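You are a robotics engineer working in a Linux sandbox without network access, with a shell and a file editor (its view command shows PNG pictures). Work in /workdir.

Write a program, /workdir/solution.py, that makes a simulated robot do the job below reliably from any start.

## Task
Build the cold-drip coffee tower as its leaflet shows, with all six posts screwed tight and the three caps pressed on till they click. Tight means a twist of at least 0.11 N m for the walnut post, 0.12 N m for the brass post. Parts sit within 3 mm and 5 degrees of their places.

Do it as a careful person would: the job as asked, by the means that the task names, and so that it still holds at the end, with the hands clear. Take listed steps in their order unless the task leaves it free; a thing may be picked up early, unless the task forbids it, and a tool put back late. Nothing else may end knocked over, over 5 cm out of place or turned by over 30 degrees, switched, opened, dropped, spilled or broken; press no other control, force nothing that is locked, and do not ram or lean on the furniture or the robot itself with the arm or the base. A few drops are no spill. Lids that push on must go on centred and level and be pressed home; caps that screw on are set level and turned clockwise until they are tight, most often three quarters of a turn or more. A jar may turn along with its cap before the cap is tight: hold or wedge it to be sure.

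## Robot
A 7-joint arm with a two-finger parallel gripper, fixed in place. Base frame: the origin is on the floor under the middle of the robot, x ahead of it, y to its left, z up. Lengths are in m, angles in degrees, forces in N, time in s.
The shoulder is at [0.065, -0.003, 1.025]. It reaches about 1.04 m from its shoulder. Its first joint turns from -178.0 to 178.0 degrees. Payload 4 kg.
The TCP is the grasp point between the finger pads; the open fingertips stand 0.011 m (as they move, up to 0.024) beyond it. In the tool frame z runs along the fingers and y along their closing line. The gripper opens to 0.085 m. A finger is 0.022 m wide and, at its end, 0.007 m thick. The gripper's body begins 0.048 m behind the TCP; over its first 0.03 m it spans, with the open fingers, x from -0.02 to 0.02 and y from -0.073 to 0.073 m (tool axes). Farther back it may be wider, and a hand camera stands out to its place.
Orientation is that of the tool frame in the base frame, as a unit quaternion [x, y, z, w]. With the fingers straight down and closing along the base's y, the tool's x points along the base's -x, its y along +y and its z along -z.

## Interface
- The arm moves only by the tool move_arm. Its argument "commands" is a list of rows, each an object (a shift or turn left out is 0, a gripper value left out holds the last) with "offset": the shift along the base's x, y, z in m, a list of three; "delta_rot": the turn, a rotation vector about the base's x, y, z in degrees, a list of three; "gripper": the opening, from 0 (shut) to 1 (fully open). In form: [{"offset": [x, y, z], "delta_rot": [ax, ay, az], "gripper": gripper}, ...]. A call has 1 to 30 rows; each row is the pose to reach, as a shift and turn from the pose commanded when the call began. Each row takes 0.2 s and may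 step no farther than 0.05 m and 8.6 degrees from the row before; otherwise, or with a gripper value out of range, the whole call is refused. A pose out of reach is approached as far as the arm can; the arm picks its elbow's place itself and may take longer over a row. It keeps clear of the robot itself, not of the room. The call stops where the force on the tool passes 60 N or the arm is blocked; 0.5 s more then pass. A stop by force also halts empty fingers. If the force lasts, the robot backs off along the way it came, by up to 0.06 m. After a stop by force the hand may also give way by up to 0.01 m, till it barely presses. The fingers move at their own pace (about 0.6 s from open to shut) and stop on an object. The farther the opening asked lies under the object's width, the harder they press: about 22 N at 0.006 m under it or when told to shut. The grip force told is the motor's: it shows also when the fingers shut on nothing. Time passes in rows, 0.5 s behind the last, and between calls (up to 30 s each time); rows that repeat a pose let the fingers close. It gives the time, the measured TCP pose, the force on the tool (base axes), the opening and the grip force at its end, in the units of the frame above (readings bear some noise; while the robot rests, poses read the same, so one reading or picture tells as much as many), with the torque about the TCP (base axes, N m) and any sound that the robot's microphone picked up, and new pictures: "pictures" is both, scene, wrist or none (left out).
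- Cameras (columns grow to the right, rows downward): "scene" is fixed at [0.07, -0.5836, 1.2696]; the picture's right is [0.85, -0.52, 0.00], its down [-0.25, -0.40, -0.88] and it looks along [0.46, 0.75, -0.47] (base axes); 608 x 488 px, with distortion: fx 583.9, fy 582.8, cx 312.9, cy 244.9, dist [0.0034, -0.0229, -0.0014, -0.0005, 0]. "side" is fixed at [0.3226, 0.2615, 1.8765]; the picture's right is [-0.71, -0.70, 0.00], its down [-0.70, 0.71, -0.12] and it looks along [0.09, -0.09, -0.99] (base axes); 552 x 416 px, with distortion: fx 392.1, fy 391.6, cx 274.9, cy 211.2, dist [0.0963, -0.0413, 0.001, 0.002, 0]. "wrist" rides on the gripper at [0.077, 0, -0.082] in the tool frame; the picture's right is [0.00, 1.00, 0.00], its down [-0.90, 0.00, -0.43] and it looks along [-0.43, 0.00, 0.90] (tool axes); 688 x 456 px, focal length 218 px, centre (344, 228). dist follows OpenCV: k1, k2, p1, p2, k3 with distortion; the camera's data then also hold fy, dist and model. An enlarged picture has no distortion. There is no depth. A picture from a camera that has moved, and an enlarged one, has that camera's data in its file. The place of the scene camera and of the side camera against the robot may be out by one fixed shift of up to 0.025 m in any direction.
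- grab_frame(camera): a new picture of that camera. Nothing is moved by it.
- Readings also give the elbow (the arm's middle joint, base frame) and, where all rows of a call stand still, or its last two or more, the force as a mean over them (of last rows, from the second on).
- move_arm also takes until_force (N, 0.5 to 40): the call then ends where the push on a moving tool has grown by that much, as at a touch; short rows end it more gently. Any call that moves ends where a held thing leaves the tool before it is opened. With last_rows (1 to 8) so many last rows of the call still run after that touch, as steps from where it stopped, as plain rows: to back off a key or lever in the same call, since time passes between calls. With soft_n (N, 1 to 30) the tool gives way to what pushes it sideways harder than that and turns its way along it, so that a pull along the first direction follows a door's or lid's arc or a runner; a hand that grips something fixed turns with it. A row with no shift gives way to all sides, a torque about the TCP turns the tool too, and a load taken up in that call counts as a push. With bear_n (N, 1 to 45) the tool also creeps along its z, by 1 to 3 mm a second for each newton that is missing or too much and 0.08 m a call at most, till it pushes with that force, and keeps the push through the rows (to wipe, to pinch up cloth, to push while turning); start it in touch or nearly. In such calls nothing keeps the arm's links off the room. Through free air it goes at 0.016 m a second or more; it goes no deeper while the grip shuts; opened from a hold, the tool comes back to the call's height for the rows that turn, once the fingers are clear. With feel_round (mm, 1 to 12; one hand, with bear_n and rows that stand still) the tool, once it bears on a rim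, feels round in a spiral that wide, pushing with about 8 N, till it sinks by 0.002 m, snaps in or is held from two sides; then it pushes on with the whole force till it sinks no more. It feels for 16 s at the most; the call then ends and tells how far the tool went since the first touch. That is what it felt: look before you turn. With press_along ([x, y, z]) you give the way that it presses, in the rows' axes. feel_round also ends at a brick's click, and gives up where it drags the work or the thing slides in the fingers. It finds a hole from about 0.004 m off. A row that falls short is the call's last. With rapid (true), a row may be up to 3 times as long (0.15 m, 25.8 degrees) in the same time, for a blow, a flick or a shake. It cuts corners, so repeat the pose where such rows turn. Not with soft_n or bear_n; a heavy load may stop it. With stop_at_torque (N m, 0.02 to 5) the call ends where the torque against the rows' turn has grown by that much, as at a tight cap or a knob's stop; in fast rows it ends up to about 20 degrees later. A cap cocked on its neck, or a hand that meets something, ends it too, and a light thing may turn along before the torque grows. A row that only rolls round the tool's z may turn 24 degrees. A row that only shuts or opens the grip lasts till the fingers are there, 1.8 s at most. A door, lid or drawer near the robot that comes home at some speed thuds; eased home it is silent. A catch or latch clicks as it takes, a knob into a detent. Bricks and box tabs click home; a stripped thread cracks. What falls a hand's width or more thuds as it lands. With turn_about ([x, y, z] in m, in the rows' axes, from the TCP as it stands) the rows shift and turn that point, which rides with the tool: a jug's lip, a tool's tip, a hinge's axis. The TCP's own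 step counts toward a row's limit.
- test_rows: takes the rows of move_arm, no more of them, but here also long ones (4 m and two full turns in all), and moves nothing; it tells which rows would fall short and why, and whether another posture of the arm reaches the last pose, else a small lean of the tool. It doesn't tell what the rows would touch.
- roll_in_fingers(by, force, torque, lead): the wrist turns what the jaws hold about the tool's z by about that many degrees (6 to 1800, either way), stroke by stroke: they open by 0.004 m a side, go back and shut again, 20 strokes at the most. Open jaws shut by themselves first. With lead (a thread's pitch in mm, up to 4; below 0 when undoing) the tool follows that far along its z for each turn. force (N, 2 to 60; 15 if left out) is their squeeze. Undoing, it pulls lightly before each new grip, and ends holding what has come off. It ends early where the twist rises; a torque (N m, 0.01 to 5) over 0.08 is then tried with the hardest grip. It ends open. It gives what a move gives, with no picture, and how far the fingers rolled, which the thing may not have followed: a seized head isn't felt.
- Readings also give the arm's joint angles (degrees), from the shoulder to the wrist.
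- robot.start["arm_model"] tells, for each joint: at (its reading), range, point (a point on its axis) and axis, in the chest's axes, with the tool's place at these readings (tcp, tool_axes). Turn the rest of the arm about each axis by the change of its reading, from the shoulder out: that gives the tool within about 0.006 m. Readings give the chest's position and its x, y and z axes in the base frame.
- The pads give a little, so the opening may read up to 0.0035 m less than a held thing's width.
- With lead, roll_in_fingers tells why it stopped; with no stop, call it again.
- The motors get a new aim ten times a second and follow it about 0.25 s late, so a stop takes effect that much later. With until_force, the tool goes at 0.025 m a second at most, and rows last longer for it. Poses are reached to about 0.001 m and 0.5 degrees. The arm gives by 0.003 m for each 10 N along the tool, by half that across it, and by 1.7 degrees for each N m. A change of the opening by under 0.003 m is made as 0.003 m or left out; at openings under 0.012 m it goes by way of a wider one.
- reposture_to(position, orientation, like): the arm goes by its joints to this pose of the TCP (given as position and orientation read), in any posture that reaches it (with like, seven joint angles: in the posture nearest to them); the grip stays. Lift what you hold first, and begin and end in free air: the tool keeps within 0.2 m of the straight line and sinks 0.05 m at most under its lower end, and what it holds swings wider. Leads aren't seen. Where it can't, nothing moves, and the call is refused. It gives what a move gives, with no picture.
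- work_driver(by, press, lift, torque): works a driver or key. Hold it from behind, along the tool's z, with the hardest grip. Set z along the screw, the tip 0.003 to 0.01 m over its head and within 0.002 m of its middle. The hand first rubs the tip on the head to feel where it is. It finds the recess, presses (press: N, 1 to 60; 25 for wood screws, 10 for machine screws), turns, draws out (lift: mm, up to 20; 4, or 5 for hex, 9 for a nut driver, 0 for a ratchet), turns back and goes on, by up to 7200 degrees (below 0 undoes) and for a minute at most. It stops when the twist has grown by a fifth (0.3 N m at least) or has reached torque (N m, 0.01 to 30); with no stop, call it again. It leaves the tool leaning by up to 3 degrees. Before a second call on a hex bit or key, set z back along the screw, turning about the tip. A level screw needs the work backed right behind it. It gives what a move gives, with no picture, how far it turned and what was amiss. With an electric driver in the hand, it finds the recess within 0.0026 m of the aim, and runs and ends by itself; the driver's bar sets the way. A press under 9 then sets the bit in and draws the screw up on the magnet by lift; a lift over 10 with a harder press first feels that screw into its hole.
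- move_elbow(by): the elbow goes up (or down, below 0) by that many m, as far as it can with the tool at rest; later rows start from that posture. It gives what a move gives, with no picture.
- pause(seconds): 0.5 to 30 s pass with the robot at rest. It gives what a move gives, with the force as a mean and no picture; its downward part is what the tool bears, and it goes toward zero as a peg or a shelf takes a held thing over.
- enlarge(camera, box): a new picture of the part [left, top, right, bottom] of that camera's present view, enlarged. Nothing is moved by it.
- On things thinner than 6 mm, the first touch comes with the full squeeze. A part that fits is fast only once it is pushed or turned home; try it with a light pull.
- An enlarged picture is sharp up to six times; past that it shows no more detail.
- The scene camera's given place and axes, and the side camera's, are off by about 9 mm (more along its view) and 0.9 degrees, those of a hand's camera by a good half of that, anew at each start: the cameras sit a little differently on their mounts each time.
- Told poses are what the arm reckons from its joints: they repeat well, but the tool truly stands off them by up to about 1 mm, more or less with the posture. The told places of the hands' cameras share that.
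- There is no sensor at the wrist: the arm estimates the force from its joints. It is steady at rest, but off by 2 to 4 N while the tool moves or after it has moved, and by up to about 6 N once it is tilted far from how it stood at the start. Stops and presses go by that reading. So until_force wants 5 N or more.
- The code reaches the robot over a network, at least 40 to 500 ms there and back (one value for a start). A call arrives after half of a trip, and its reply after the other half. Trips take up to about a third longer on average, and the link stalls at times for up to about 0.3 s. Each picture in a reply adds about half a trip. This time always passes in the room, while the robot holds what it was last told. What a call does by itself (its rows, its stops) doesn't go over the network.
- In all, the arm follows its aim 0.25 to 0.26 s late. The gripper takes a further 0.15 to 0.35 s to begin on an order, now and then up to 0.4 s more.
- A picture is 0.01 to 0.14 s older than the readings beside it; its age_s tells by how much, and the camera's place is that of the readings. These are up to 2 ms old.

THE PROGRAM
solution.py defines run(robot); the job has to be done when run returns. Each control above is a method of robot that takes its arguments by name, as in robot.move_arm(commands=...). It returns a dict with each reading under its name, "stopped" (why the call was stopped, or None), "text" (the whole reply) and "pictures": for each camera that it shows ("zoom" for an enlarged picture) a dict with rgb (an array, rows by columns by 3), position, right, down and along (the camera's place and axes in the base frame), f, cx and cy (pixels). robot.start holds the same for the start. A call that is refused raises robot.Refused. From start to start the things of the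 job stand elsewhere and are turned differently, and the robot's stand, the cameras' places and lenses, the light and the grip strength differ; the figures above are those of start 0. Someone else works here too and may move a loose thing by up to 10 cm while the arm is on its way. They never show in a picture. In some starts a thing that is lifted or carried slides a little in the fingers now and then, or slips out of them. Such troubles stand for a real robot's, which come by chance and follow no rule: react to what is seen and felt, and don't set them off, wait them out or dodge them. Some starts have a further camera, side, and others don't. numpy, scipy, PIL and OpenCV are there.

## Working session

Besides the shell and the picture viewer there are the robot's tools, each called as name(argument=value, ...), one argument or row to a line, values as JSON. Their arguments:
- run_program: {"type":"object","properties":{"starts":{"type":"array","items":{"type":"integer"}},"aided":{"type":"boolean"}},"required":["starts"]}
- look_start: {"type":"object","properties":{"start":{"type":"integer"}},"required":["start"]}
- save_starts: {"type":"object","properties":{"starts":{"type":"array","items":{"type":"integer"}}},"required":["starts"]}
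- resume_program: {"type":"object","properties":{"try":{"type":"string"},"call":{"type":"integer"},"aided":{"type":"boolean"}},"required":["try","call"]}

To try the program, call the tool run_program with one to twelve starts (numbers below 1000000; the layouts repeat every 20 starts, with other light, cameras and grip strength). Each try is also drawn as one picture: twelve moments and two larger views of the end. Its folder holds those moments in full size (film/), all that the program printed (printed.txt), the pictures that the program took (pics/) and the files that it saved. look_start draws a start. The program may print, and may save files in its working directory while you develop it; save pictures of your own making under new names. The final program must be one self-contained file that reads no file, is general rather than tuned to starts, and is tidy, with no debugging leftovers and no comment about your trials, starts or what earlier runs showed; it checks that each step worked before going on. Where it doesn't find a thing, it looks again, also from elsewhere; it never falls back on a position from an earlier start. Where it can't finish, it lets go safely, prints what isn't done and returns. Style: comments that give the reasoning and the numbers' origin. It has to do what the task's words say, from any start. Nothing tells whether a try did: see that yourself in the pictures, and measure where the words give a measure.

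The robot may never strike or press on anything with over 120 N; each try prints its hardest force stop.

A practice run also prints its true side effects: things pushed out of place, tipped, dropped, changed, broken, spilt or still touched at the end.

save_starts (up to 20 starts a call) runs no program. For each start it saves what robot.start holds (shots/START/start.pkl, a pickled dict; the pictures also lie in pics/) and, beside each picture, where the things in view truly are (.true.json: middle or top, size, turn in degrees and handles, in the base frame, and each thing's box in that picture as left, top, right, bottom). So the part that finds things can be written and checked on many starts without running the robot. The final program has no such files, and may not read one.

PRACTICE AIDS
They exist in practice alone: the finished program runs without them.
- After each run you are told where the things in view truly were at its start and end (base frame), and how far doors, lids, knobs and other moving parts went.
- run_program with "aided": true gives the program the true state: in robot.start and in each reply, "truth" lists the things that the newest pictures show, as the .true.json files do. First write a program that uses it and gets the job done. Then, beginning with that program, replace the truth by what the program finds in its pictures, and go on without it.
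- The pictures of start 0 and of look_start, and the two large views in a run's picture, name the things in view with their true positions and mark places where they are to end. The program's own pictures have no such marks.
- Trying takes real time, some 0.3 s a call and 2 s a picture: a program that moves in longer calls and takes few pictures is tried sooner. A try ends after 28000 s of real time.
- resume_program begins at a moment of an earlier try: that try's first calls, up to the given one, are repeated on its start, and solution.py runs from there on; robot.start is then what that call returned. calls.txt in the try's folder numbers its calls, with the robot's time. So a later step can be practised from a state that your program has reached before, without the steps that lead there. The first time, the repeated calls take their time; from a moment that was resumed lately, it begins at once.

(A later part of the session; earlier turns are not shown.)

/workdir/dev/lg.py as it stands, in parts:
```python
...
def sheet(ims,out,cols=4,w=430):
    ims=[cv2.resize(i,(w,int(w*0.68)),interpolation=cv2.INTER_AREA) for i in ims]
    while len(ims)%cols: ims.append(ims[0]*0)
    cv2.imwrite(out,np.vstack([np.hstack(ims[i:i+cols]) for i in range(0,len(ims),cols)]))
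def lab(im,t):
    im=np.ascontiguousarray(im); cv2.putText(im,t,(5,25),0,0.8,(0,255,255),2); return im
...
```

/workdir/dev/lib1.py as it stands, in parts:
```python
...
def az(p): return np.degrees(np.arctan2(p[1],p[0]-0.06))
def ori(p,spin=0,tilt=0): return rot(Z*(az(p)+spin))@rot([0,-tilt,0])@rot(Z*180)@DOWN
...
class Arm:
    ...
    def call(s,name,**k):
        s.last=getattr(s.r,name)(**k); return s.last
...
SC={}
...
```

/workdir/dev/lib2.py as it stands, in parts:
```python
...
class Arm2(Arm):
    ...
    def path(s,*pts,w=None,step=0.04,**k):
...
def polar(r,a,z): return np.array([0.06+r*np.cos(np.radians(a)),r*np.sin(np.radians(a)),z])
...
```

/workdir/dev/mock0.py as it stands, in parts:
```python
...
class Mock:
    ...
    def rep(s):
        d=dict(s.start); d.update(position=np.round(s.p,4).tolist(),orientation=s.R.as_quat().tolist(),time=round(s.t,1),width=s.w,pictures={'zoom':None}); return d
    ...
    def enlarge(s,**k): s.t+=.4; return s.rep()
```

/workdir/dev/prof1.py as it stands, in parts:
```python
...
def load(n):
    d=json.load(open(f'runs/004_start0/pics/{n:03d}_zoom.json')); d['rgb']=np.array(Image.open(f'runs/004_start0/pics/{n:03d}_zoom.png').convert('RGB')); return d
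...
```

```bash
cd /workdir; cat dev/vis0.py dev/lib1.py dev/lib2.py
```

```text
import numpy as np, cv2
from scipy.spatial.transform import Rotation as Rot
MM=1e-3
def unit(v): 
    v=np.asarray(v,float); return v/np.linalg.norm(v,axis=-1,keepdims=True)
class View:
    def __init__(s,pic,corr=None):
        s.rgb=pic['rgb']; s.f,s.cx,s.cy=pic['f'],pic['cx'],pic['cy']
        A=np.column_stack([pic['right'],pic['down'],pic['along']]); u,_,vt=np.linalg.svd(A)
        s.R0=u@vt; s.C0=np.array(pic['position'],float); s.set(np.zeros(6) if corr is None else corr)
        s.img=cv2.GaussianBlur(s.rgb.astype(np.float32),(0,0),0.8)
    def set(s,c):
        s.C=s.C0+s.R0@c[:3]; s.R=s.R0@Rot.from_rotvec(c[3:6]).as_matrix()
    def proj(s,X):
        q=(X-s.C)@s.R
        return np.stack([s.cx+s.f*q[...,0]/q[...,2],s.cy+s.f*q[...,1]/q[...,2]],-1)+OFF
    def ray(s,uv):
        uv=np.asarray(uv,float)-OFF
        return unit(np.stack([(uv[...,0]-s.cx)/s.f,(uv[...,1]-s.cy)/s.f,np.ones(uv.shape[:-1])],-1)@s.R.T)
    def hit(s,uv,z):
        d=s.ray(uv); return s.C+d*((z-s.C[2])/d[...,2])[...,None]
OFF=-0.5
def circle(c,r,n=80):
    a=np.arange(n)*2*np.pi/n
    e=np.stack([np.cos(a),np.sin(a),0*a],1); t=np.stack([-np.sin(a),np.cos(a),0*a],1)
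    return np.asarray(c)+r*e,t
def edges(v,X,T,w):
    p=v.proj(X); t=unit(v.proj(X+1e-4*T)-p); n=np.stack([t[:,1],-t[:,0]],1)
    k=np.arange(-w-1,w+1.01,0.5)
    acc=0
    for o in (-1.5,0,1.5):
        q=(p[:,None]+k[None,:,None]*n[:,None]+o*t[:,None]).astype(np.float32)
        acc=acc+cv2.remap(v.img,q[...,0],q[...,1],cv2.INTER_LINEAR,borderMode=cv2.BORDER_REPLICATE)/3
    g=np.linalg.norm(acc[:,2:]-acc[:,:-2],axis=2); k=k[1:-1]
    a,b,c=g[:,:-2],g[:,1:-1],g[:,2:]
    pk=(b>a)&(b>=c)
    off=k[1:-1]+0.25*(a-c)/np.minimum(a-2*b+c,-1e-6)
    H,W=v.img.shape[:2]
    ok=(p[:,0]>3)&(p[:,0]<W-4)&(p[:,1]>3)&(p[:,1]<H-4)
    return p,n,np.where(pk,off,0),np.where(pk&ok[:,None],b,0)
def solve(model,x0,steps,sched=(12,6,3,1.5,1,1),prior=None,verbose=False):
    """model(x)-> list of (view,X,T) with views set; numeric jac"""
    x=np.array(x0,float); steps=np.array(steps,float)
    for sg in sched:
        obs=[(edges(v,X,T,2.5*sg+1)) for v,X,T in model(x)]
        n=np.concatenate([o[1] for o in obs]); p=np.concatenate([o[0] for o in obs])
        off=np.concatenate([o[2] for o in obs]); g=np.concatenate([o[3] for o in obs])
        J=np.zeros((len(p),len(x)))
        for i in range(len(x)):
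            if steps[i]==0: continue
            y=x.copy(); y[i]+=steps[i]*1e-3
            J[:,i]=((np.concatenate([v.proj(X) for v,X,T in model(y)])-p)*n).sum(1)*1e3
        d=np.zeros(len(x)); s=g**2/(g**2+15**2)*g**.5
        for it in range(8):
            w=s*np.exp(-0.5*((off-(J@d)[:,None])/sg)**2); ws=w.sum(1)
            t=(w*off).sum(1)/(ws+1e-9); W=ws/(ws+0.7)
            d=np.linalg.solve(J.T@(J*W[:,None])+np.eye(len(x))*1e-2,J.T@(W*t))
        x=x+d*steps
        res=t-J@d
        if verbose: print(sg,'inl',W.mean().round(2),'rms',np.sqrt((W*res**2).sum()/W.sum()).round(2))
    model(x)
    return x,W,res
def draw(v,pts,scale=1):
    im=cv2.resize(v.rgb[...,::-1].copy(),None,fx=scale,fy=scale,interpolation=cv2.INTER_CUBIC)
    for X in pts:
        for u in v.proj(X):
            if abs(u).max()<1e4: cv2.circle(im,(int((u[0]+.5)*scale*16-8),int((u[1]+.5)*scale*16-8)),10,(0,255,0),-1,cv2.LINE_AA,4)
    return im

def frame(axis):
    a=unit(axis); h=np.array([1.,0,0]) if abs(a[0])<0.9 else np.array([0,1.,0])
    y=unit(np.cross(a,h)); return np.column_stack([np.cross(y,a),y,a])
def hidden(P,C,prof,eps=4e-4):
    """P points, C eye, both in the solid's frame; prof (n,2)"""
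    D=C-P; L=np.linalg.norm(D,axis=1); D=D/L[:,None]; out=np.zeros(len(P),bool)
    for (r0,z0),(r1,z1) in zip(prof[:-1],prof[1:]):
        if abs(z1-z0)<1e-6:
            t=(z0-P[:,2])/np.where(abs(D[:,2])<1e-9,1e-9,D[:,2]); r=np.linalg.norm(P[:,:2]+t[:,None]*D[:,:2],axis=1)
            out|=(t>eps)&(t<L)&(r>min(r0,r1))&(r<max(r0,r1))
        else:
            k=(r1-r0)/(z1-z0); rp=r0+k*(P[:,2]-z0)
            a=D[:,0]**2+D[:,1]**2-(k*D[:,2])**2; b=P[:,0]*D[:,0]+P[:,1]*D[:,1]-rp*k*D[:,2]; c=P[:,0]**2+P[:,1]**2-rp**2
            q=b*b-a*c; s=np.sqrt(np.maximum(q,0)); a=np.where(abs(a)<1e-12,1e-12,a)
            for t in ((-b-s)/a,(-b+s)/a):
                z=P[:,2]+t*D[:,2]
                out|=(s>2e-4*abs(a))&(t>eps)&(t<L)&(z>min(z0,z1))&(z<max(z0,z1))
    return out
def outline(prof,C,n=48,m=10,rims=None,up=None):
    X=[];T=[]
    rho=np.hypot(C[0],C[1]); phi=np.arctan2(C[1],C[0])
    for i,(r,z) in enumerate(prof):
        if r>1e-4 and (rims is None or i in rims):
            x,t=circle([0,0,z],r,n); X.append(x); T.append(t)
    for i,((r0,z0),(r1,z1)) in enumerate(zip(prof[:-1],prof[1:])):
        if (z1-z0>1e-4 if up is None else up[i]):
            k=(r1-r0)/(z1-z0); c=np.clip((r0+k*(C[2]-z0))/rho,-1,1)
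            for sg in (-1,1):
                a=phi+sg*np.arccos(c); u=(np.arange(m)+.5)/m
                r=r0+u*(r1-r0); X.append(np.stack([r*np.cos(a),r*np.sin(a),z0+u*(z1-z0)],1))
                T.append(np.tile(unit([k*np.cos(a),k*np.sin(a),1]),(m,1)))
    return np.concatenate(X),np.concatenate(T)
import numpy as np, time, pickle
from scipy.spatial.transform import Rotation as Rot
np.set_printoptions(suppress=True,linewidth=170,precision=4)
DOWN=np.array([[-1.,0,0],[0,1,0],[0,0,-1]]); Z=np.array([0,0,1.]); SH=np.array([0.06,0,1.025])
def rot(v): return Rot.from_rotvec(np.asarray(v,float),degrees=True).as_matrix()
def rv(R): return Rot.from_matrix(R).as_rotvec(degrees=True)
def az(p): return np.degrees(np.arctan2(p[1],p[0]-0.06))
def ori(p,spin=0,tilt=0): return rot(Z*(az(p)+spin))@rot([0,-tilt,0])@rot(Z*180)@DOWN
def split(R):
    z=-R[:,2]; c=np.cross(Z,z); s=np.linalg.norm(c)
    sw=c/s*np.degrees(np.arctan2(s,z[2])) if s>1e-9 else np.zeros(3)
    x=rot(-sw)@R[:,0]
    return sw,np.degrees(np.arctan2(x[1],x[0]))
def join(sw,h): return rot(sw)@rot(Z*(h+180))@DOWN
def wrap(a): return (a+180)%360-180
def tip(w): return 0.011+0.057*(np.sqrt(1-((w/2-0.0051)/0.057)**2)-0.755)
class Arm:
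    def __init__(s,robot): s.r=robot; s.last=robot.start; s.t0=time.time()
    @property
    def p(s): return np.array(s.last['position'])
    @property
    def R(s): return Rot.from_quat(s.last['orientation']).as_matrix()
    def show(s,tag=''):
        l=s.last; ex={k:v for k,v in l.items() if k not in ('stopped','text','time','position','orientation','force','moment','width','finger_force','joint angles','elbow',"joints allow a turn about the tool's z of",'chest position','chest axes','pictures','truth','arm_model')}
        print(f"[{tag}] t={l['time']} p={l['position']} F={l['force']} M={l['moment']} w={l['width']} ff={l['finger_force']} j={l['joint angles']} stop={l['stopped']} {ex}")
    def call(s,name,**k):
        s.last=getattr(s.r,name)(**k); return s.last
    def move(s,rows,**k): return s.call('move_arm',commands=rows,**k)
    def goto(s,p,R=None,w=None,step=0.035,exact=False,**k):
        p=np.array(p,float); R=s.R if R is None else R
        p0=s.p; sw0,h0=split(s.R); sw1,h1=split(R)
        h0=az(p0)+wrap(h0-az(p0)); h1=az(p)+wrap(h1-az(p))
        n=max(1,int(np.ceil(max(np.linalg.norm(p-p0)/step,np.hypot(np.linalg.norm(sw1-sw0),h1-h0)/8))))
        poses=[(p0+(p-p0)*i/n,join(sw0+(sw1-sw0)*i/n,h0+(h1-h0)*i/n)) for i in range(1,n+1)]
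        for i in range(0,n,20):
            pp,RR=s.p,s.R
            rows=[dict(offset=(a-pp).tolist(),delta_rot=rv(b@RR.T).tolist()) for a,b in poses[i:i+20]]
            if w is not None:
                for r in rows: r['gripper']=min(1,w/0.085)
            s.move(rows,**k)
            if s.last['stopped']: s.show('STOP'); return
        if exact:
            for _ in range(3):
                e=np.linalg.norm(p-s.p); a=np.linalg.norm(rv(R@s.R.T))
                print('   err',np.round((p-s.p)*1e3,2),np.round(rv(R@s.R.T),2))
                if e<2.5e-4 and a<0.17: break
                s.move([dict(offset=(p-s.p).tolist(),delta_rot=rv(R@s.R.T).tolist())]*2)
    def grip(s,w): return s.move([dict(gripper=min(1,w/0.085))])
    def down(s,d,F=6,step=0.003,**k):
        n=min(30,max(1,int(np.ceil(d/step))))
        return s.move([dict(offset=[0,0,-d*i/n]) for i in range(1,n+1)],until_force=F,**k)
def szoom(robot,P,r,cam='scene'):
    c=SC[cam]; q=np.array(P)-c['position']; z=q@c['along']; H,W=c['rgb'].shape[:2]
    u=c['cx']+c['f']*q@c['right']/z; v=c['cy']+c['f']*q@c['down']/z; h=max(H/12,c['f']*r/z); w=h*W/H
    u=np.clip(u,w,W-w); v=np.clip(v,h,H-h)
    return robot.enlarge(camera=cam,box=[int(u-w),int(v-h),int(u+w),int(v+h)])
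SC={}
def wzoom(a,P,rad):
    R=a.R; pos=a.p+R@np.array([0.077,0,-0.082]); r,d,al=R@np.array([0,1,0.]),R@np.array([-0.902,0,-0.431]),R@np.array([-0.431,0,0.902]); q=np.array(P)-pos
    u=344+218.1*q@r/(q@al); v=228+218.1*q@d/(q@al); h=min(228,max(38,218.1*rad/(q@al))); w=h*688/456
    u=np.clip(u,w,688-w); v=np.clip(v,h,456-h)
    return a.r.enlarge(camera='wrist',box=[int(u-w),int(v-h),int(u+w),int(v+h)])['pictures']['zoom']
from lib1 import *
class Arm2(Arm):
    def __init__(s,robot):
        super().__init__(robot); s.cp=s.p; s.cR=s.R; s.log=[]
    def sync(s): s.cp=s.p; s.cR=s.R
    def show(s,tag=''):
        l=s.last; ex={k:v for k,v in l.items() if k not in ('stopped','text','time','position','orientation','force','moment','width','finger_force','joint angles','elbow',"joints allow a turn about the tool's z of",'chest position','chest axes','pictures','truth','arm_model') and not k.startswith('stopped')}
        print(f"[{tag}] t={l['time']} rt={time.time()-s.t0:.0f} p={l['position']} e={np.round((s.p-s.cp)*1e3,1)} F={l['force']} M={l['moment']} w={l['width']} ff={l['finger_force']} j={np.round(l['joint angles']).astype(int)} stop={str(l['stopped'])[:60]} {ex}")
    def run(s,poses,**k):
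        rows=[]
        for p,R,w in poses:
            r=dict(offset=(p-s.cp).tolist(),delta_rot=rv(R@s.cR.T).tolist())
            if w is not None: r['gripper']=min(1,max(0,w/0.085))
            rows.append(r)
        s.move(rows,**k)
        if s.last['stopped']:
            d=poses[-1][0]-s.cp; L=np.linalg.norm(d)
            if 'until_force' in k and L>0: s.cp=s.cp+d/L*((s.p-s.cp)@d/L)
            else: s.sync(); s.show('STOP')
        else: s.cp,s.cR=poses[-1][:2]
    def path(s,*pts,w=None,step=0.04,**k):
        p0,R0=s.cp,s.cR; poses=[]
        for p,R in pts:
            p=np.array(p,float); sw0,h0=split(R0); sw1,h1=split(R)
            h0=az(p0)+wrap(h0-az(p0)); h1=az(p)+wrap(h1-az(p))
            n=max(1,int(np.ceil(max(np.linalg.norm(p-p0)/step,np.hypot(np.linalg.norm(sw1-sw0),h1-h0)/8.2))))
            poses+=[(p0+(p-p0)*i/n,join(sw0+(sw1-sw0)*i/n,h0+(h1-h0)*i/n),w) for i in range(1,n+1)]
            p0,R0=p,R
        for i in range(0,len(poses),30):
            s.run([(p,reach(p,R),w) for p,R,w in poses[i:i+30]],**k)
            if s.last['stopped']: return
    def grip(s,w): s.run([(s.cp,s.cR,w)])
    def down(s,d,F=6,step=0.003,**k):
        n=min(30,max(1,int(np.ceil(d/step))))
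        s.run([(s.cp-Z*d*i/n,s.cR,None) for i in range(1,n+1)],until_force=F,**k)
    def pic(s,tag,P=None,rad=0,box=None):
        z=wzoom(s,P,rad) if box is None else s.r.enlarge(camera='wrist',box=box)['pictures']['zoom']
        s.log.append(dict(tag=tag,pic=z,p=s.p,R=s.R,j=s.last['joint angles'],w=s.last['width'],P=P))
    def spic(s,tag,P,rad):
        s.log.append(dict(tag=tag,pic=szoom(s.r,P,rad)['pictures']['zoom'],p=s.p,R=s.R,w=s.last['width'],P=P))
def reach(p,R,lim=0.724):
    for t in np.arange(0,50,0.25):
        a=np.radians(az(p)); Q=rot(t*np.array([np.sin(a),-np.cos(a),0]))@R
        if np.linalg.norm(p-0.3095*Q[:,2]-SH)<=lim: return Q
    return Q
def polar(r,a,z): return np.array([0.06+r*np.cos(np.radians(a)),r*np.sin(np.radians(a)),z])
def survey(a,S):
    p=polar(0.42,45,1.12) if a.p[1]>0.1 else polar(0.42,-25,1.12)
    a.call('reposture_to',position=p.tolist(),orientation=Rot.from_matrix(ori(p)).as_quat().tolist(),like=[az(p),15,0,85,0,80,0]); a.cp=p; a.cR=ori(p); a.show('repo')
    st=[(0.42,45,0),(0.6,50,10),(0.6,22,10),(0.6,-10,10),(0.42,-25,0),(0.42,10,0)] if a.p[1]>0.1 else [(0.42,-25,0),(0.6,-10,10),(0.6,22,10),(0.6,50,10),(0.42,45,0),(0.42,10,0)]
    for i,(r,z,t) in enumerate(st):
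        p=polar(r,z,1.12)
        if i: a.path((p,ori(p,0,t)))
        a.pic('survey',box=[160,20,528,264])
    a.pic('pads',box=[204,225,484,411])
    for spin,tilt,h in ((0,30,0.12),(70,0,0.12),(-70,0,0.12),(0,-10,0.14)):
        R=ori(S,spin,tilt); p=S+Z*h-R[:,0]*(0.03 if tilt==0 else -0.03 if tilt<0 else 0.05)
        a.path((p,R)); a.pic('cal',S,0.085)
    a.show('cal')
```

```bash
cd /workdir; cat solution.py dev/cal2.py dev/kin.py dev/lg.py dev/mont.py dev/mock0.py; python3 -c "
import json
d=json.load(open('shots/6/pics/'+[f for f in __import__('os').listdir('shots/6/pics') if 'scene' in f and 'true' in f][0]))
for t in d['things']: print(t)
"
```

```text
import sys,os,traceback; sys.path.insert(0,'/workdir/dev')
from lib2 import *
def run(robot):
    a=Arm2(robot); SC.update(robot.start['pictures'])
    try: job(a,robot)
    except Exception: traceback.print_exc(file=sys.stdout)
    pickle.dump(a.log,open('log.pkl','wb'))
def job(a,robot):
    T=robot.start['truth']; T=T['things'] if isinstance(T,dict) else T
    o=np.array([0.0004,0.0003,0])
    def foot(t): return np.array(t['centre'][:2]+[t['foot_top_z'][0]])+o
    get=lambda n:[foot(t) for t in T if t['name']==n]
    B=get('tower base')[0]+Z*0.022
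    rel=lambda x,y,z:np.array([B[0]+x/1e3,B[1]+y/1e3,z])
    survey(a,rel(-52,-190,0.776))
    def pick(name,P,gz,wd,wo,H,tilt=None,spin=0,off=np.zeros(3),R=None,sq=0.008,mid=0.03,rad=0.06):
        g=P+off+Z*(gz+tip(wd))
        R=reach(g+Z*0.015,ori(P,spin,tilt or 0) if R is None else R)
        pre=g-R[:,2]*0.06 if not name.endswith('post') else g+Z*0.06
        top=max(H,pre[2],a.cp[2])
        a.path(([*a.cp[:2],top],a.cR),([*pre[:2],top],R),(pre,R),w=wo); a.pic('pre '+name,P+Z*mid,rad)
        a.path((g,R),step=0.02); a.grip(wd-sq); a.show('grip '+name)
        a.path((g+Z*0.015,R),step=0.008); a.pic('lift '+name,P+Z*(mid+0.015),rad)
        return g-P,R,P
    def place(name,held,Q,H,clear,turn=None,mid=0.03,rad=0.06,extra=0.004):
        d,R,P=held; turn=az(Q)-az(P) if turn is None else turn; M=rot(Z*turn); R=M@R; g=Q+M@d
        top=H+d[2]
        a.path(([*a.cp[:2],top],a.cR),([*g[:2],max(top,g[2]+clear)],R),(g+Z*clear,R),step=0.035); a.show('hover '+name); a.pic('hover '+name,Q+Z*(mid+clear),rad)
        a.down(clear+extra); a.show('down '+name); print('    gap',round((a.p[2]-g[2])*1e3,1))
        return g
    def stud(k,z): return B+0.061*np.array([np.cos(np.radians(120*k)),np.sin(np.radians(120*k)),0])+Z*z
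    def screw(wd,mode):
        c=a.cp.copy(); h=az(c)
        if mode=='roll':
            a.call('roll_in_fingers',by=1500,lead=1.25,torque=0.15); a.sync(); a.show('roll')
        else:
            sw,h0=split(a.cR); cur=wrap(h0-h); done=0
            def turn(s0,s1,w,dz=0):
                n=int(np.ceil(abs(s1-s0)/23.5)); z0=c[2]; c[2]+=dz
                return [(np.array([c[0],c[1],z0+dz*i/n]),join(sw,h+s0+(s1-s0)*i/n),w) for i in range(1,n+1)]
            while done<890:
                s1=max(-130,cur-(890-done)); a.run(turn(cur,s1,None,(s1-cur)/360*0.00125)); done+=cur-s1; cur=s1; a.show('turn')
                a.grip(wd+0.012); a.run(turn(cur,130,None)); cur=130; a.grip(wd-0.008); a.show('back')
            if mode=='mix':
                a.call('roll_in_fingers',by=720,lead=1.25,torque=0.15); a.sync(); a.show('roll')
            else:
                a.run(turn(130,110,None)); cur=110; m0=a.last['moment'][2]; L=[]
                while cur>-130:
                    a.run(turn(cur,cur-12,None,-0.00004)); cur-=12; L.append((cur,a.last['moment'][2]))
                    if abs(L[-1][1]-m0)>0.2: break
                print('steps',m0,L); a.show('stepped'); a.grip(wd+0.012)
    def probe(wd):
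        a.grip(wd-0.008); L=[a.last['moment'][2]]
        for i in range(5):
            a.run([(a.cp,rot(Z*-2)@a.cR,None)]); L.append(a.last['moment'][2])
            if abs(L[-1]-L[0])>0.25: break
        print('probe',L); a.grip(wd+0.012)
    def leave(w,up=0.06):
        a.grip(w); a.path((a.cp-a.cR[:,2]*up,a.cR))
    P=get('blue-banded beaker')[0]
    h=pick('beaker',P,0.038,0.058,0.08,0.99,rad=0.07); place('beaker',h,B,0.90,0.015); leave(0.075)
    h=pick('lid',rel(-80,-313,0.758),0.008,0.058,0.075,0.92,mid=0.01); place('lid',h,B+Z*0.0635,0.87,0.015,mid=0.01); leave(0.07)
    for k,y,mode in ((0,195,'steps'),(2,255,'mix'),(1,315,'roll')):
        h=pick('walnut post',rel(-105,y,0.758),0.08,0.024,0.04,0.96,mid=0.07,rad=0.07); place('walnut post',h,stud(k,0),0.91,0.02,mid=0.06,rad=0.06); screw(0.024,mode)
        if mode=='roll': probe(0.024)
        a.spic('screwed',stud(k,0.01),0.03); a.path((a.cp+Z*0.06,ori(a.cp)))
    def shelf(P,z,H):
        e=np.array([0.5,-0.866,0]); R=rot(Z*210)@DOWN
        h=pick('shelf',P,-0.005,0.053,0.068,H,off=e*0.0502,R=R,mid=0.01,rad=0.1); place('shelf',h,B+Z*z,B[2]+z+0.04,0.03,turn=0,mid=0.01,rad=0.1); a.spic('shelf',B+Z*z,0.08); leave(0.066)
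    shelf(rel(-52,-190,0.766),0.108,0.97)
    h=pick('cup',rel(65,145,0.758),0.044,0.05,0.066,0.96,tilt=8); place('cup',h,B+Z*0.096,0.92,0.032); leave(0.064)
    h=pick('screen',rel(10,-313,0.758),0.068,0.012,0.03,1.0,mid=0.04); place('screen',h,B+Z*0.099,0.96,0.078,mid=0.03); leave(0.02)
    for k,y,mode in ((0,195,'steps'),(2,255,'mix'),(1,315,'mix')):
        h=pick('brass post',rel(-40,y,0.758),0.077,0.018,0.034,1.06,mid=0.07,rad=0.07); place('brass post',h,stud(k,0.118),1.03 if k!=0 else 0.97,0.02,mid=0.06,rad=0.06); screw(0.018,mode)
        a.spic('screwed',stud(k,0.13),0.03); a.path((a.cp+Z*0.06,ori(a.cp)))
    shelf(rel(120,-190,0.766),0.223,1.08)
    a.spic('tower',B+Z*0.12,0.15)
    caps=sorted(get('post cap'),key=lambda c:-np.linalg.norm((c-B)[:2]))
    for k,P in zip((1,2),caps[:1]):
        e=(P-B)*[1,1,0]; e/=np.linalg.norm(e); hd=np.degrees(np.arctan2(e[1],e[0])); R=rot(Z*hd)@rot([0,12,0])@rot(Z*180)@DOWN
        h=pick('cap',P,0.004,0.019,0.032,1.08,R=R,mid=0.01,rad=0.03); a.path((a.cp+e*0.01+Z*0.05,a.cR))
        g=place('cap',h,stud(k,0.233),1.05,0.018,turn=az(B)-hd,mid=0.01,rad=0.035); a.spic('cap on',stud(k,0.24),0.03); leave(0.03,0.04)
        q=stud(k,0.233+0.02+tip(0)); a.path((q+Z*0.015,ori(q)),w=0); a.grip(0); a.down(0.02); a.show('cap touch'); print('    gap',round((a.p[2]-q[2])*1e3,1))
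        for i in range(8):
            a.run([(a.cp-Z*0.0015,a.cR,None)]); a.show('press'); print('    gap',round((a.p[2]-q[2])*1e3,1))
            if a.last['force'][2]>28: break
        a.path((q+Z*0.04,a.cR)); a.spic('cap pressed',stud(k,0.24),0.03)
    h=pick('jar',rel(65,220,0.758),0.069,0.05,0.066,1.08,tilt=15,mid=0.05,rad=0.07); a.spic('jar',rel(65,220,0.82),0.06); place('jar',h,B+Z*0.194,1.035,0.05,mid=0.05,rad=0.07); leave(0.064,0.04)
    h=pick('jar lid',get('jar lid')[0],0.019,0.016,0.032,1.12,mid=0.015,rad=0.045); place('jar lid',h,B+Z*0.282,1.075,0.015,mid=0.015,rad=0.045); leave(0.03,0.04)
    a.spic('tower',B+Z*0.15,0.18); a.show('end')
import sys,pickle; sys.path.insert(0,'/workdir/dev')
from vis0 import *
log=pickle.load(open('runs/004_start0/survey0.pkl','rb'))
V=[View(l['pic']) for l in log if l['tag']=='shelf']
VB=[View(l['pic']) for l in log if l['tag']=='base']
def shelf(c,yaw,R0,R1,R2,pc):
    P=[circle(c,R0,120),circle(c,R1,80)]
    for k in range(3):
        a=yaw+k*2*np.pi/3; P.append(circle(np.array(c)+pc*np.array([np.cos(a),np.sin(a),0]),R2,24))
    return np.concatenate([p[0] for p in P]),np.concatenate([p[1] for p in P])
def model(x):
    X,T=shelf(x[6:9],x[9],*x[10:14])
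    for v in V+VB: v.set(x[:6])
    return [(v,X,T) for v in V+[VB[1]]]
x=[0]*6+[0.468,0.01,0.776,0,0.07675,0.0261,0.0048,0.061]
st=[1e-3]*3+[1e-2]*3+[1e-3,1e-3,0,0]+[0,0,0,0]
x,W,res=solve(model,x,st,sched=(16,12,8,5,3,2,1,1),verbose=True)
print(np.round(x*1e3,2))
np.save('dev/corr0.npy',x[:6])
# rectified views of the base
ims=[]
for z in (0.772,):
  for v in (VB[4],VB[0],VB[2]):
    g=np.mgrid[-90:90:0.25,-90:90:0.25]*1e-3
    P=np.stack([0.52-g[0],0.2-g[1],z+0*g[0]],-1); uv=v.proj(P).astype(np.float32)
    ims.append(cv2.remap(v.rgb[...,::-1].copy(),uv[...,0],uv[...,1],cv2.INTER_CUBIC))
cv2.imwrite('pics/a.png',np.hstack(ims))
import pickle,numpy as np
from scipy.spatial.transform import Rotation as Rot
d=pickle.load(open('shots/0/start.pkl','rb')); m=d['arm_model']
P=np.array(m['point']);A=np.array(m['axis']);at=np.array(m['at'])
def fk(q):
    R=np.eye(3);t=np.zeros(3);pts=[]
    for i in range(7):
        pts.append(R@P[i]+t)
        Ri=Rot.from_rotvec(A[i]/np.linalg.norm(A[i])*np.radians(q[i]-at[i])).as_matrix()
        t=t+R@(P[i]-Ri@P[i]); R=R@Ri
    return R@np.array(m['tcp'])+t,R@np.array(m['tool_axes']).T,np.array(pts)
for j4 in (2,10,15,20,25,30,40):
    p,R,pts=fk([0,80,0,j4,0,70,0]); w=p-0.3095*R[:,2]
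    print(j4,np.round(w,4),np.linalg.norm(w-[0.06,0,0]).round(4))
print(np.round(fk([0]*7)[2],4),fk([0]*7)[0])
for s in range(1,20,3):
    d=pickle.load(open(f'shots/{s}/start.pkl','rb')); print(np.round(fk(d['joint angles'])[0]+d['chest position']-np.array(d['position']),4), d['arm_model']['point'][0])
import sys,pickle,cv2,numpy as np
def sheet(ims,out,cols=4,w=430):
    ims=[cv2.resize(i,(w,int(w*0.68)),interpolation=cv2.INTER_AREA) for i in ims]
    while len(ims)%cols: ims.append(ims[0]*0)
    cv2.imwrite(out,np.vstack([np.hstack(ims[i:i+cols]) for i in range(0,len(ims),cols)]))
def lab(im,t):
    im=np.ascontiguousarray(im); cv2.putText(im,t,(5,25),0,0.8,(0,255,255),2); return im
if __name__=='__main__':
    ims=[]
    for a in sys.argv[1:]:
        d,idx=a.split(':'); L=pickle.load(open(f'/workdir/runs/{d}/log.pkl','rb'))
        if idx=='?': print([(i,l['tag']) for i,l in enumerate(L)]); continue
        for i in idx.split(','): ims.append(lab(L[int(i)]['pic']['rgb'][...,::-1],f"{d} {i} {L[int(i)]['tag']}"))
    if ims: sheet(ims,'/workdir/pics/a.png')
import sys
from PIL import Image, ImageDraw
def mont(files,out,cols=2,w=688):
    ims=[Image.open(f).convert('RGB') for f in files]
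    ims=[im.resize((w,int(im.height*w/im.width)),Image.LANCZOS) if im.width!=w else im for im in ims]
    h=max(i.height for i in ims); rows=(len(ims)+cols-1)//cols
    M=Image.new('RGB',(w*cols,h*rows))
    for i,im in enumerate(ims):
        ImageDraw.Draw(im).text((3,3),files[i].split('/')[-1],fill=(255,255,0))
        M.paste(im,((i%cols)*w,(i//cols)*h))
    M.save(out)
if __name__=='__main__':
    mont(sys.argv[4:],sys.argv[1],int(sys.argv[2]),int(sys.argv[3]))

import sys,pickle,json,glob,numpy as np
from scipy.spatial.transform import Rotation as Rot
class Mock:
    class Refused(Exception): pass
    def __init__(s,n):
        s.start=pickle.load(open(f'/workdir/shots/{n}/start.pkl','rb')); s.start['truth']=json.load(open(f'/workdir/shots/{n}/pics/000_side.true.json'))['things']
        s.p=np.array(s.start['position']); s.R=Rot.from_quat(s.start['orientation']); s.t=0; s.w=.085
    def rep(s):
        d=dict(s.start); d.update(position=np.round(s.p,4).tolist(),orientation=s.R.as_quat().tolist(),time=round(s.t,1),width=s.w,pictures={'zoom':None}); return d
    def move_arm(s,commands,**k):
        assert 1<=len(commands)<=30
        p0,R0=s.p,s.R
        for r in commands:
            p=p0+r.get('offset',[0,0,0]); R=Rot.from_rotvec(r.get('delta_rot',[0,0,0]),degrees=True)*R0
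            w=(s.R.inv()*R).as_rotvec(degrees=True)
            assert np.linalg.norm(p-s.p)<=.05 and (np.linalg.norm(w)<=8.6 or (np.linalg.norm(w[:2])<.2 and abs(w[2])<=24)),(p,s.p,w)
            s.p,s.R=p,R; s.t+=.2; s.w=r.get('gripper',s.w/.085)*.085
        s.t+=.8; return s.rep()
    def reposture_to(s,position,orientation,like): s.p=np.array(position); s.R=Rot.from_quat(orientation); s.t+=7; return s.rep()
    def roll_in_fingers(s,**k): s.t+=40; return s.rep()
    def enlarge(s,**k): s.t+=.4; return s.rep()
{'name': 'tower base', 'centre': [0.57, 0.2, 0.767], 'size': [0.17, 0.17, 0.034], 'yaw': -90.0, 'tilt': 0, 'foot_top_z': [0.75, 0.784], 'box': [289, 291, 396, 336]}
{'name': 'ring shelf', 'centre': [0.536, 0.011, 0.771], 'size': [0.154, 0.154, 0.01], 'yaw': -90.0, 'tilt': 0, 'foot_top_z': [0.766, 0.776], 'box': [339, 326, 460, 379]}
{'name': 'ring shelf', 'centre': [0.708, 0.011, 0.771], 'size': [0.154, 0.154, 0.01], 'yaw': -90.0, 'tilt': 0, 'foot_top_z': [0.766, 0.776], 'box': [440, 307, 554, 351]}
{'name': 'blue-banded beaker', 'centre': [0.766, 0.256, 0.785], 'size': [0.058, 0.058, 0.07], 'yaw': 116.0, 'tilt': 0, 'foot_top_z': [0.75, 0.82], 'box': [400, 253, 434, 297]}
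{'name': 'beaker lid', 'centre': [0.508, -0.112, 0.766], 'size': [0.058, 0.058, 0.017], 'yaw': -90.0, 'tilt': 0, 'foot_top_z': [0.758, 0.775], 'box': [420, 377, 476, 414]}
{'name': 'steel filter cup', 'centre': [0.635, 0.345, 0.793], 'size': [0.062, 0.062, 0.07], 'yaw': -90.0, 'tilt': 0, 'foot_top_z': [0.758, 0.828], 'box': [314, 248, 347, 288]}
{'name': 'drip screen', 'centre': [0.598, -0.112, 0.799], 'size': [0.042, 0.042, 0.083], 'yaw': -90.0, 'tilt': 0, 'foot_top_z': [0.758, 0.841], 'box': [488, 315, 526, 393]}
{'name': 'amber water jar', 'centre': [0.635, 0.42, 0.805], 'size': [0.062, 0.062, 0.095], 'yaw': -90.0, 'tilt': 0, 'foot_top_z': [0.758, 0.853], 'box': [295, 228, 325, 274]}
{'name': 'jar lid', 'centre': [0.693, -0.112, 0.774], 'size': [0.058, 0.058, 0.032], 'yaw': -90.0, 'tilt': 0, 'foot_top_z': [0.758, 0.79], 'box': [537, 343, 588, 376]}
{'name': 'walnut post', 'centre': [0.465, 0.515, 0.823], 'size': [0.024, 0.024, 0.13], 'yaw': -90.0, 'tilt': 0, 'foot_top_z': [0.758, 0.888], 'box': [204, 213, 218, 280]}
{'name': 'brass post', 'centre': [0.53, 0.515, 0.819], 'size': [0.018, 0.018, 0.123], 'yaw': -90.0, 'tilt': 0, 'foot_top_z': [0.758, 0.881], 'box': [238, 214, 248, 276]}
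{'name': 'post cap', 'centre': [0.443, 0.269, 0.76], 'size': [0.019, 0.019, 0.02], 'yaw': -39.0, 'tilt': 180, 'foot_top_z': [0.75, 0.77], 'box': [246, 306, 258, 320]}
{'name': 'walnut post', 'centre': [0.465, 0.455, 0.823], 'size': [0.024, 0.024, 0.13], 'yaw': -90.0, 'tilt': 0, 'foot_top_z': [0.758, 0.888], 'box': [215, 217, 229, 287]}
{'name': 'brass post', 'centre': [0.53, 0.455, 0.819], 'size': [0.018, 0.018, 0.123], 'yaw': -90.0, 'tilt': 0, 'foot_top_z': [0.758, 0.881], 'box': [250, 218, 260, 282]}
{'name': 'post cap', 'centre': [0.515, 0.34, 0.768], 'size': [0.019, 0.019, 0.02], 'yaw': 0.0, 'tilt': 0, 'foot_top_z': [0.758, 0.778], 'box': [268, 286, 279, 298]}
{'name': 'walnut post', 'centre': [0.465, 0.395, 0.823], 'size': [0.024, 0.024, 0.13], 'yaw': -90.0, 'tilt': 0, 'foot_top_z': [0.758, 0.888], 'box': [227, 222, 242, 295]}
```

View /workdir/start0/pics/000_scene.png

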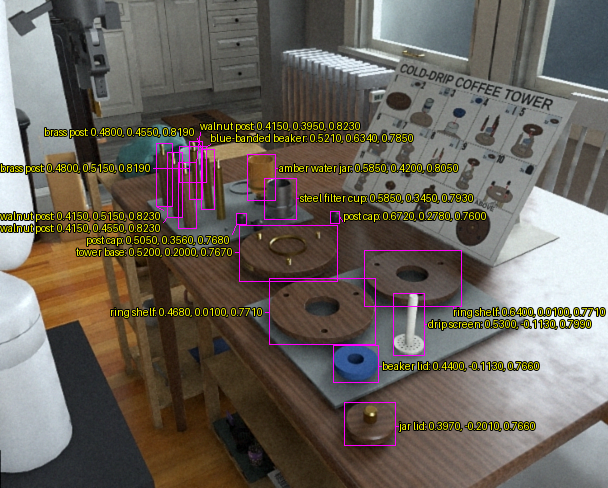

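```bash
cd /workdir; python3 - <<'E'
import sys; sys.path.insert(0,'dev')
from lg import *
L=pickle.load(open('runs/007_start5/log.pkl','rb'))
sheet([lab(l['pic']['rgb'][...,::-1],str(i)) for i,l in enumerate(L[:6])],'pics/a.png',3,600)
print(L[0]['pic']['rgb'].shape,L[0]['pic']['f'],L[0]['pic'].keys())
E
```

```text
(456, 688, 3) 407.6 dict_keys(['position', 'right', 'down', 'along', 'f', 'cx', 'cy', 'age_s', 'rgb'])
```

View /workdir/pics/a.png

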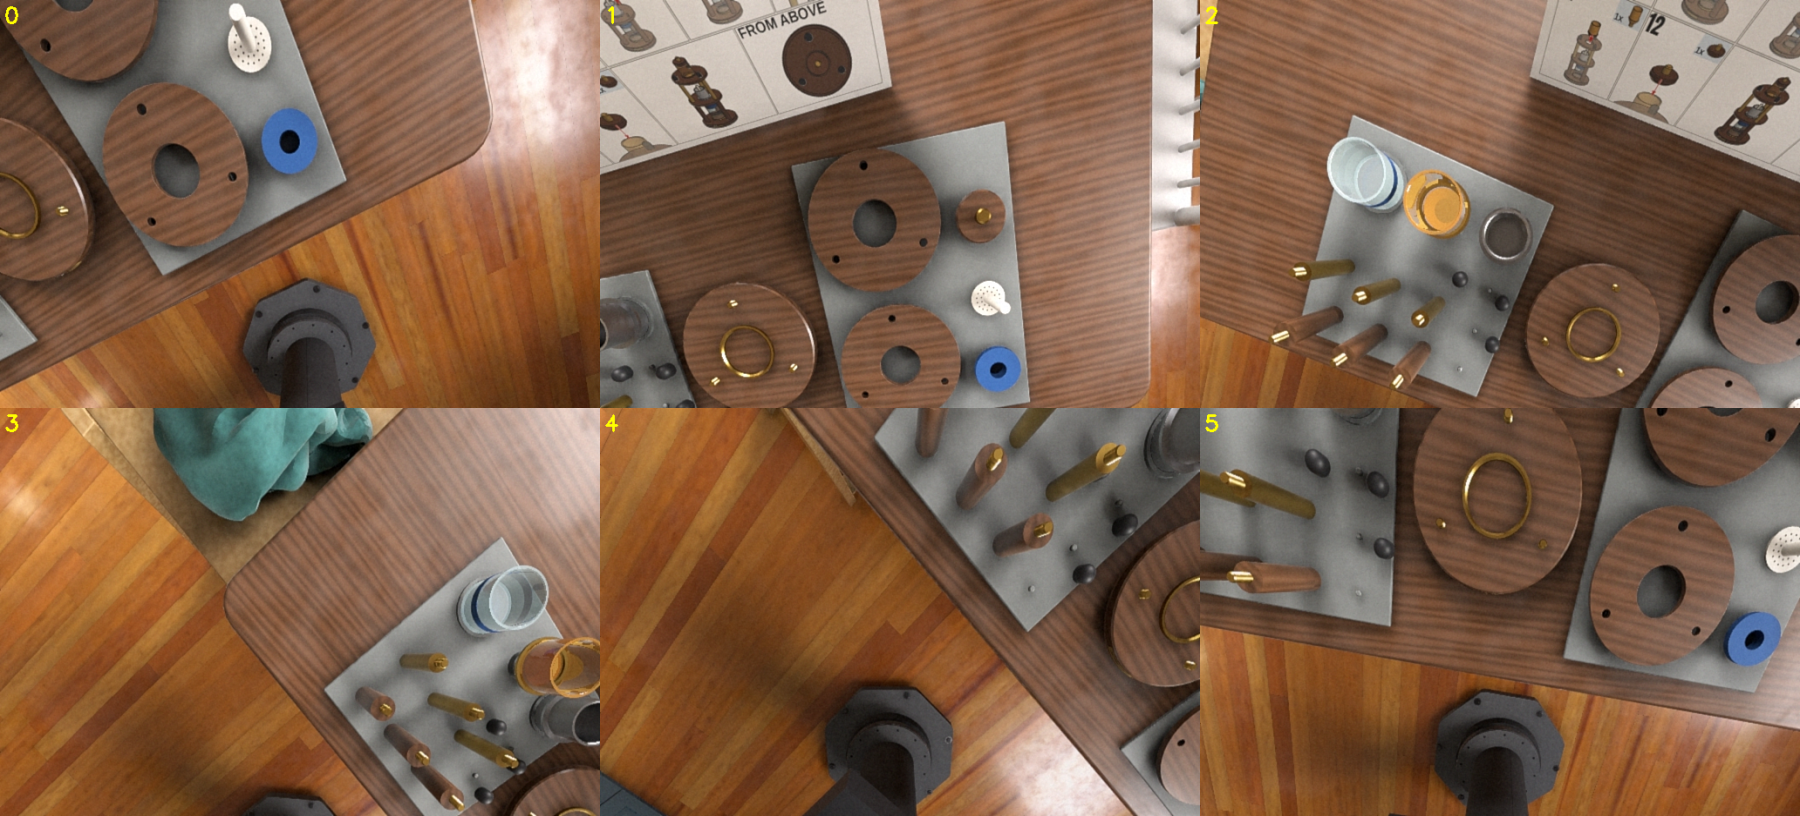

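```bash
cd /workdir; cp solution.py dev/mech007.py; cat > solution.py <<'E'
import sys,os,traceback; sys.path.insert(0,'/workdir/dev')
from lib2 import *
def run(robot):
    a=Arm2(robot); SC.update(robot.start['pictures']); a.T=[]
    try: job(a,robot)
    except Exception: traceback.print_exc(file=sys.stdout)
    pickle.dump(a.log,open('log.pkl','wb')); pickle.dump(a.T,open('truth.pkl','wb'))
def note(a,rep):
    T=rep.get('truth') or []; T=T['things'] if isinstance(T,dict) else T
    for t in T:
        a.T=[u for u in a.T if not(u['name']==t['name'] and np.linalg.norm(np.subtract(u['centre'],t['centre']))<0.015)]+[t]
def job(a,robot):
    note(a,robot.start)
    def pic(tag,box):
        r=robot.enlarge(camera='wrist',box=box); note(a,r)
        a.log.append(dict(tag=tag,pic=r['pictures']['zoom'],p=a.p,R=a.R,j=a.last['joint angles'],w=a.last['width']))
    st=[(0.47,50,10),(0.6,48,15),(0.6,20,15),(0.6,-10,15),(0.47,-25,10),(0.47,0,10),(0.47,25,10)]
    p=polar(0.47,50,1.2); R=ori(p,0,10)
    a.call('reposture_to',position=p.tolist(),orientation=Rot.from_matrix(R).as_quat().tolist(),like=[az(p),15,0,85,0,80,0]); a.cp=p; a.cR=R
    for i,(r,z,t) in enumerate(st):
        p=polar(r,z,1.2)
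        if i: a.path((p,ori(p,0,t)))
        pic('survey',[156,10,532,259])
    foot=lambda t:np.array(t['centre'][:2]+[t['foot_top_z'][0]])
    S=min((foot(t) for t in a.T if t['name']=='ring shelf'),key=lambda s:s[0])+Z*0.01
    for spin,tilt,back,side in ((0,35,0.07,0),(80,10,0.03,0.07),(-80,10,0.03,0.07),(0,-15,0.0,-0.07)):
        R=ori(S,spin,tilt); H=ori(S,spin,0); p=S+Z*0.125-H[:,0]*back+H[:,1]*side
        a.path((p,R)); a.pic('cal',S,0.095)
    a.pic('pads',box=[204,225,484,411])
    a.path((a.cp*[1,1,0]+Z*0.95,ori(a.cp)))
    for t in sorted(a.T,key=lambda t:t['centre'][1]):
        if t['name'] in ('post cap','jar lid','blue-banded beaker','tower base'):
            P=np.array(t['centre']); p=P*[1,1,0]+Z*0.93
            a.path((p,ori(p))); a.pic('near '+t['name'],P,max(t['size'])*0.6+0.015)
    print(len(a.T),a.last['time'])
E
python3 - <<'E'
import sys; sys.path.insert(0,'/workdir/dev'); sys.path.insert(0,'/workdir')
import os; os.chdir('/tmp')
from mock0 import Mock
import solution
solution.run(Mock(6))
E
```

```text
16 51.2
```

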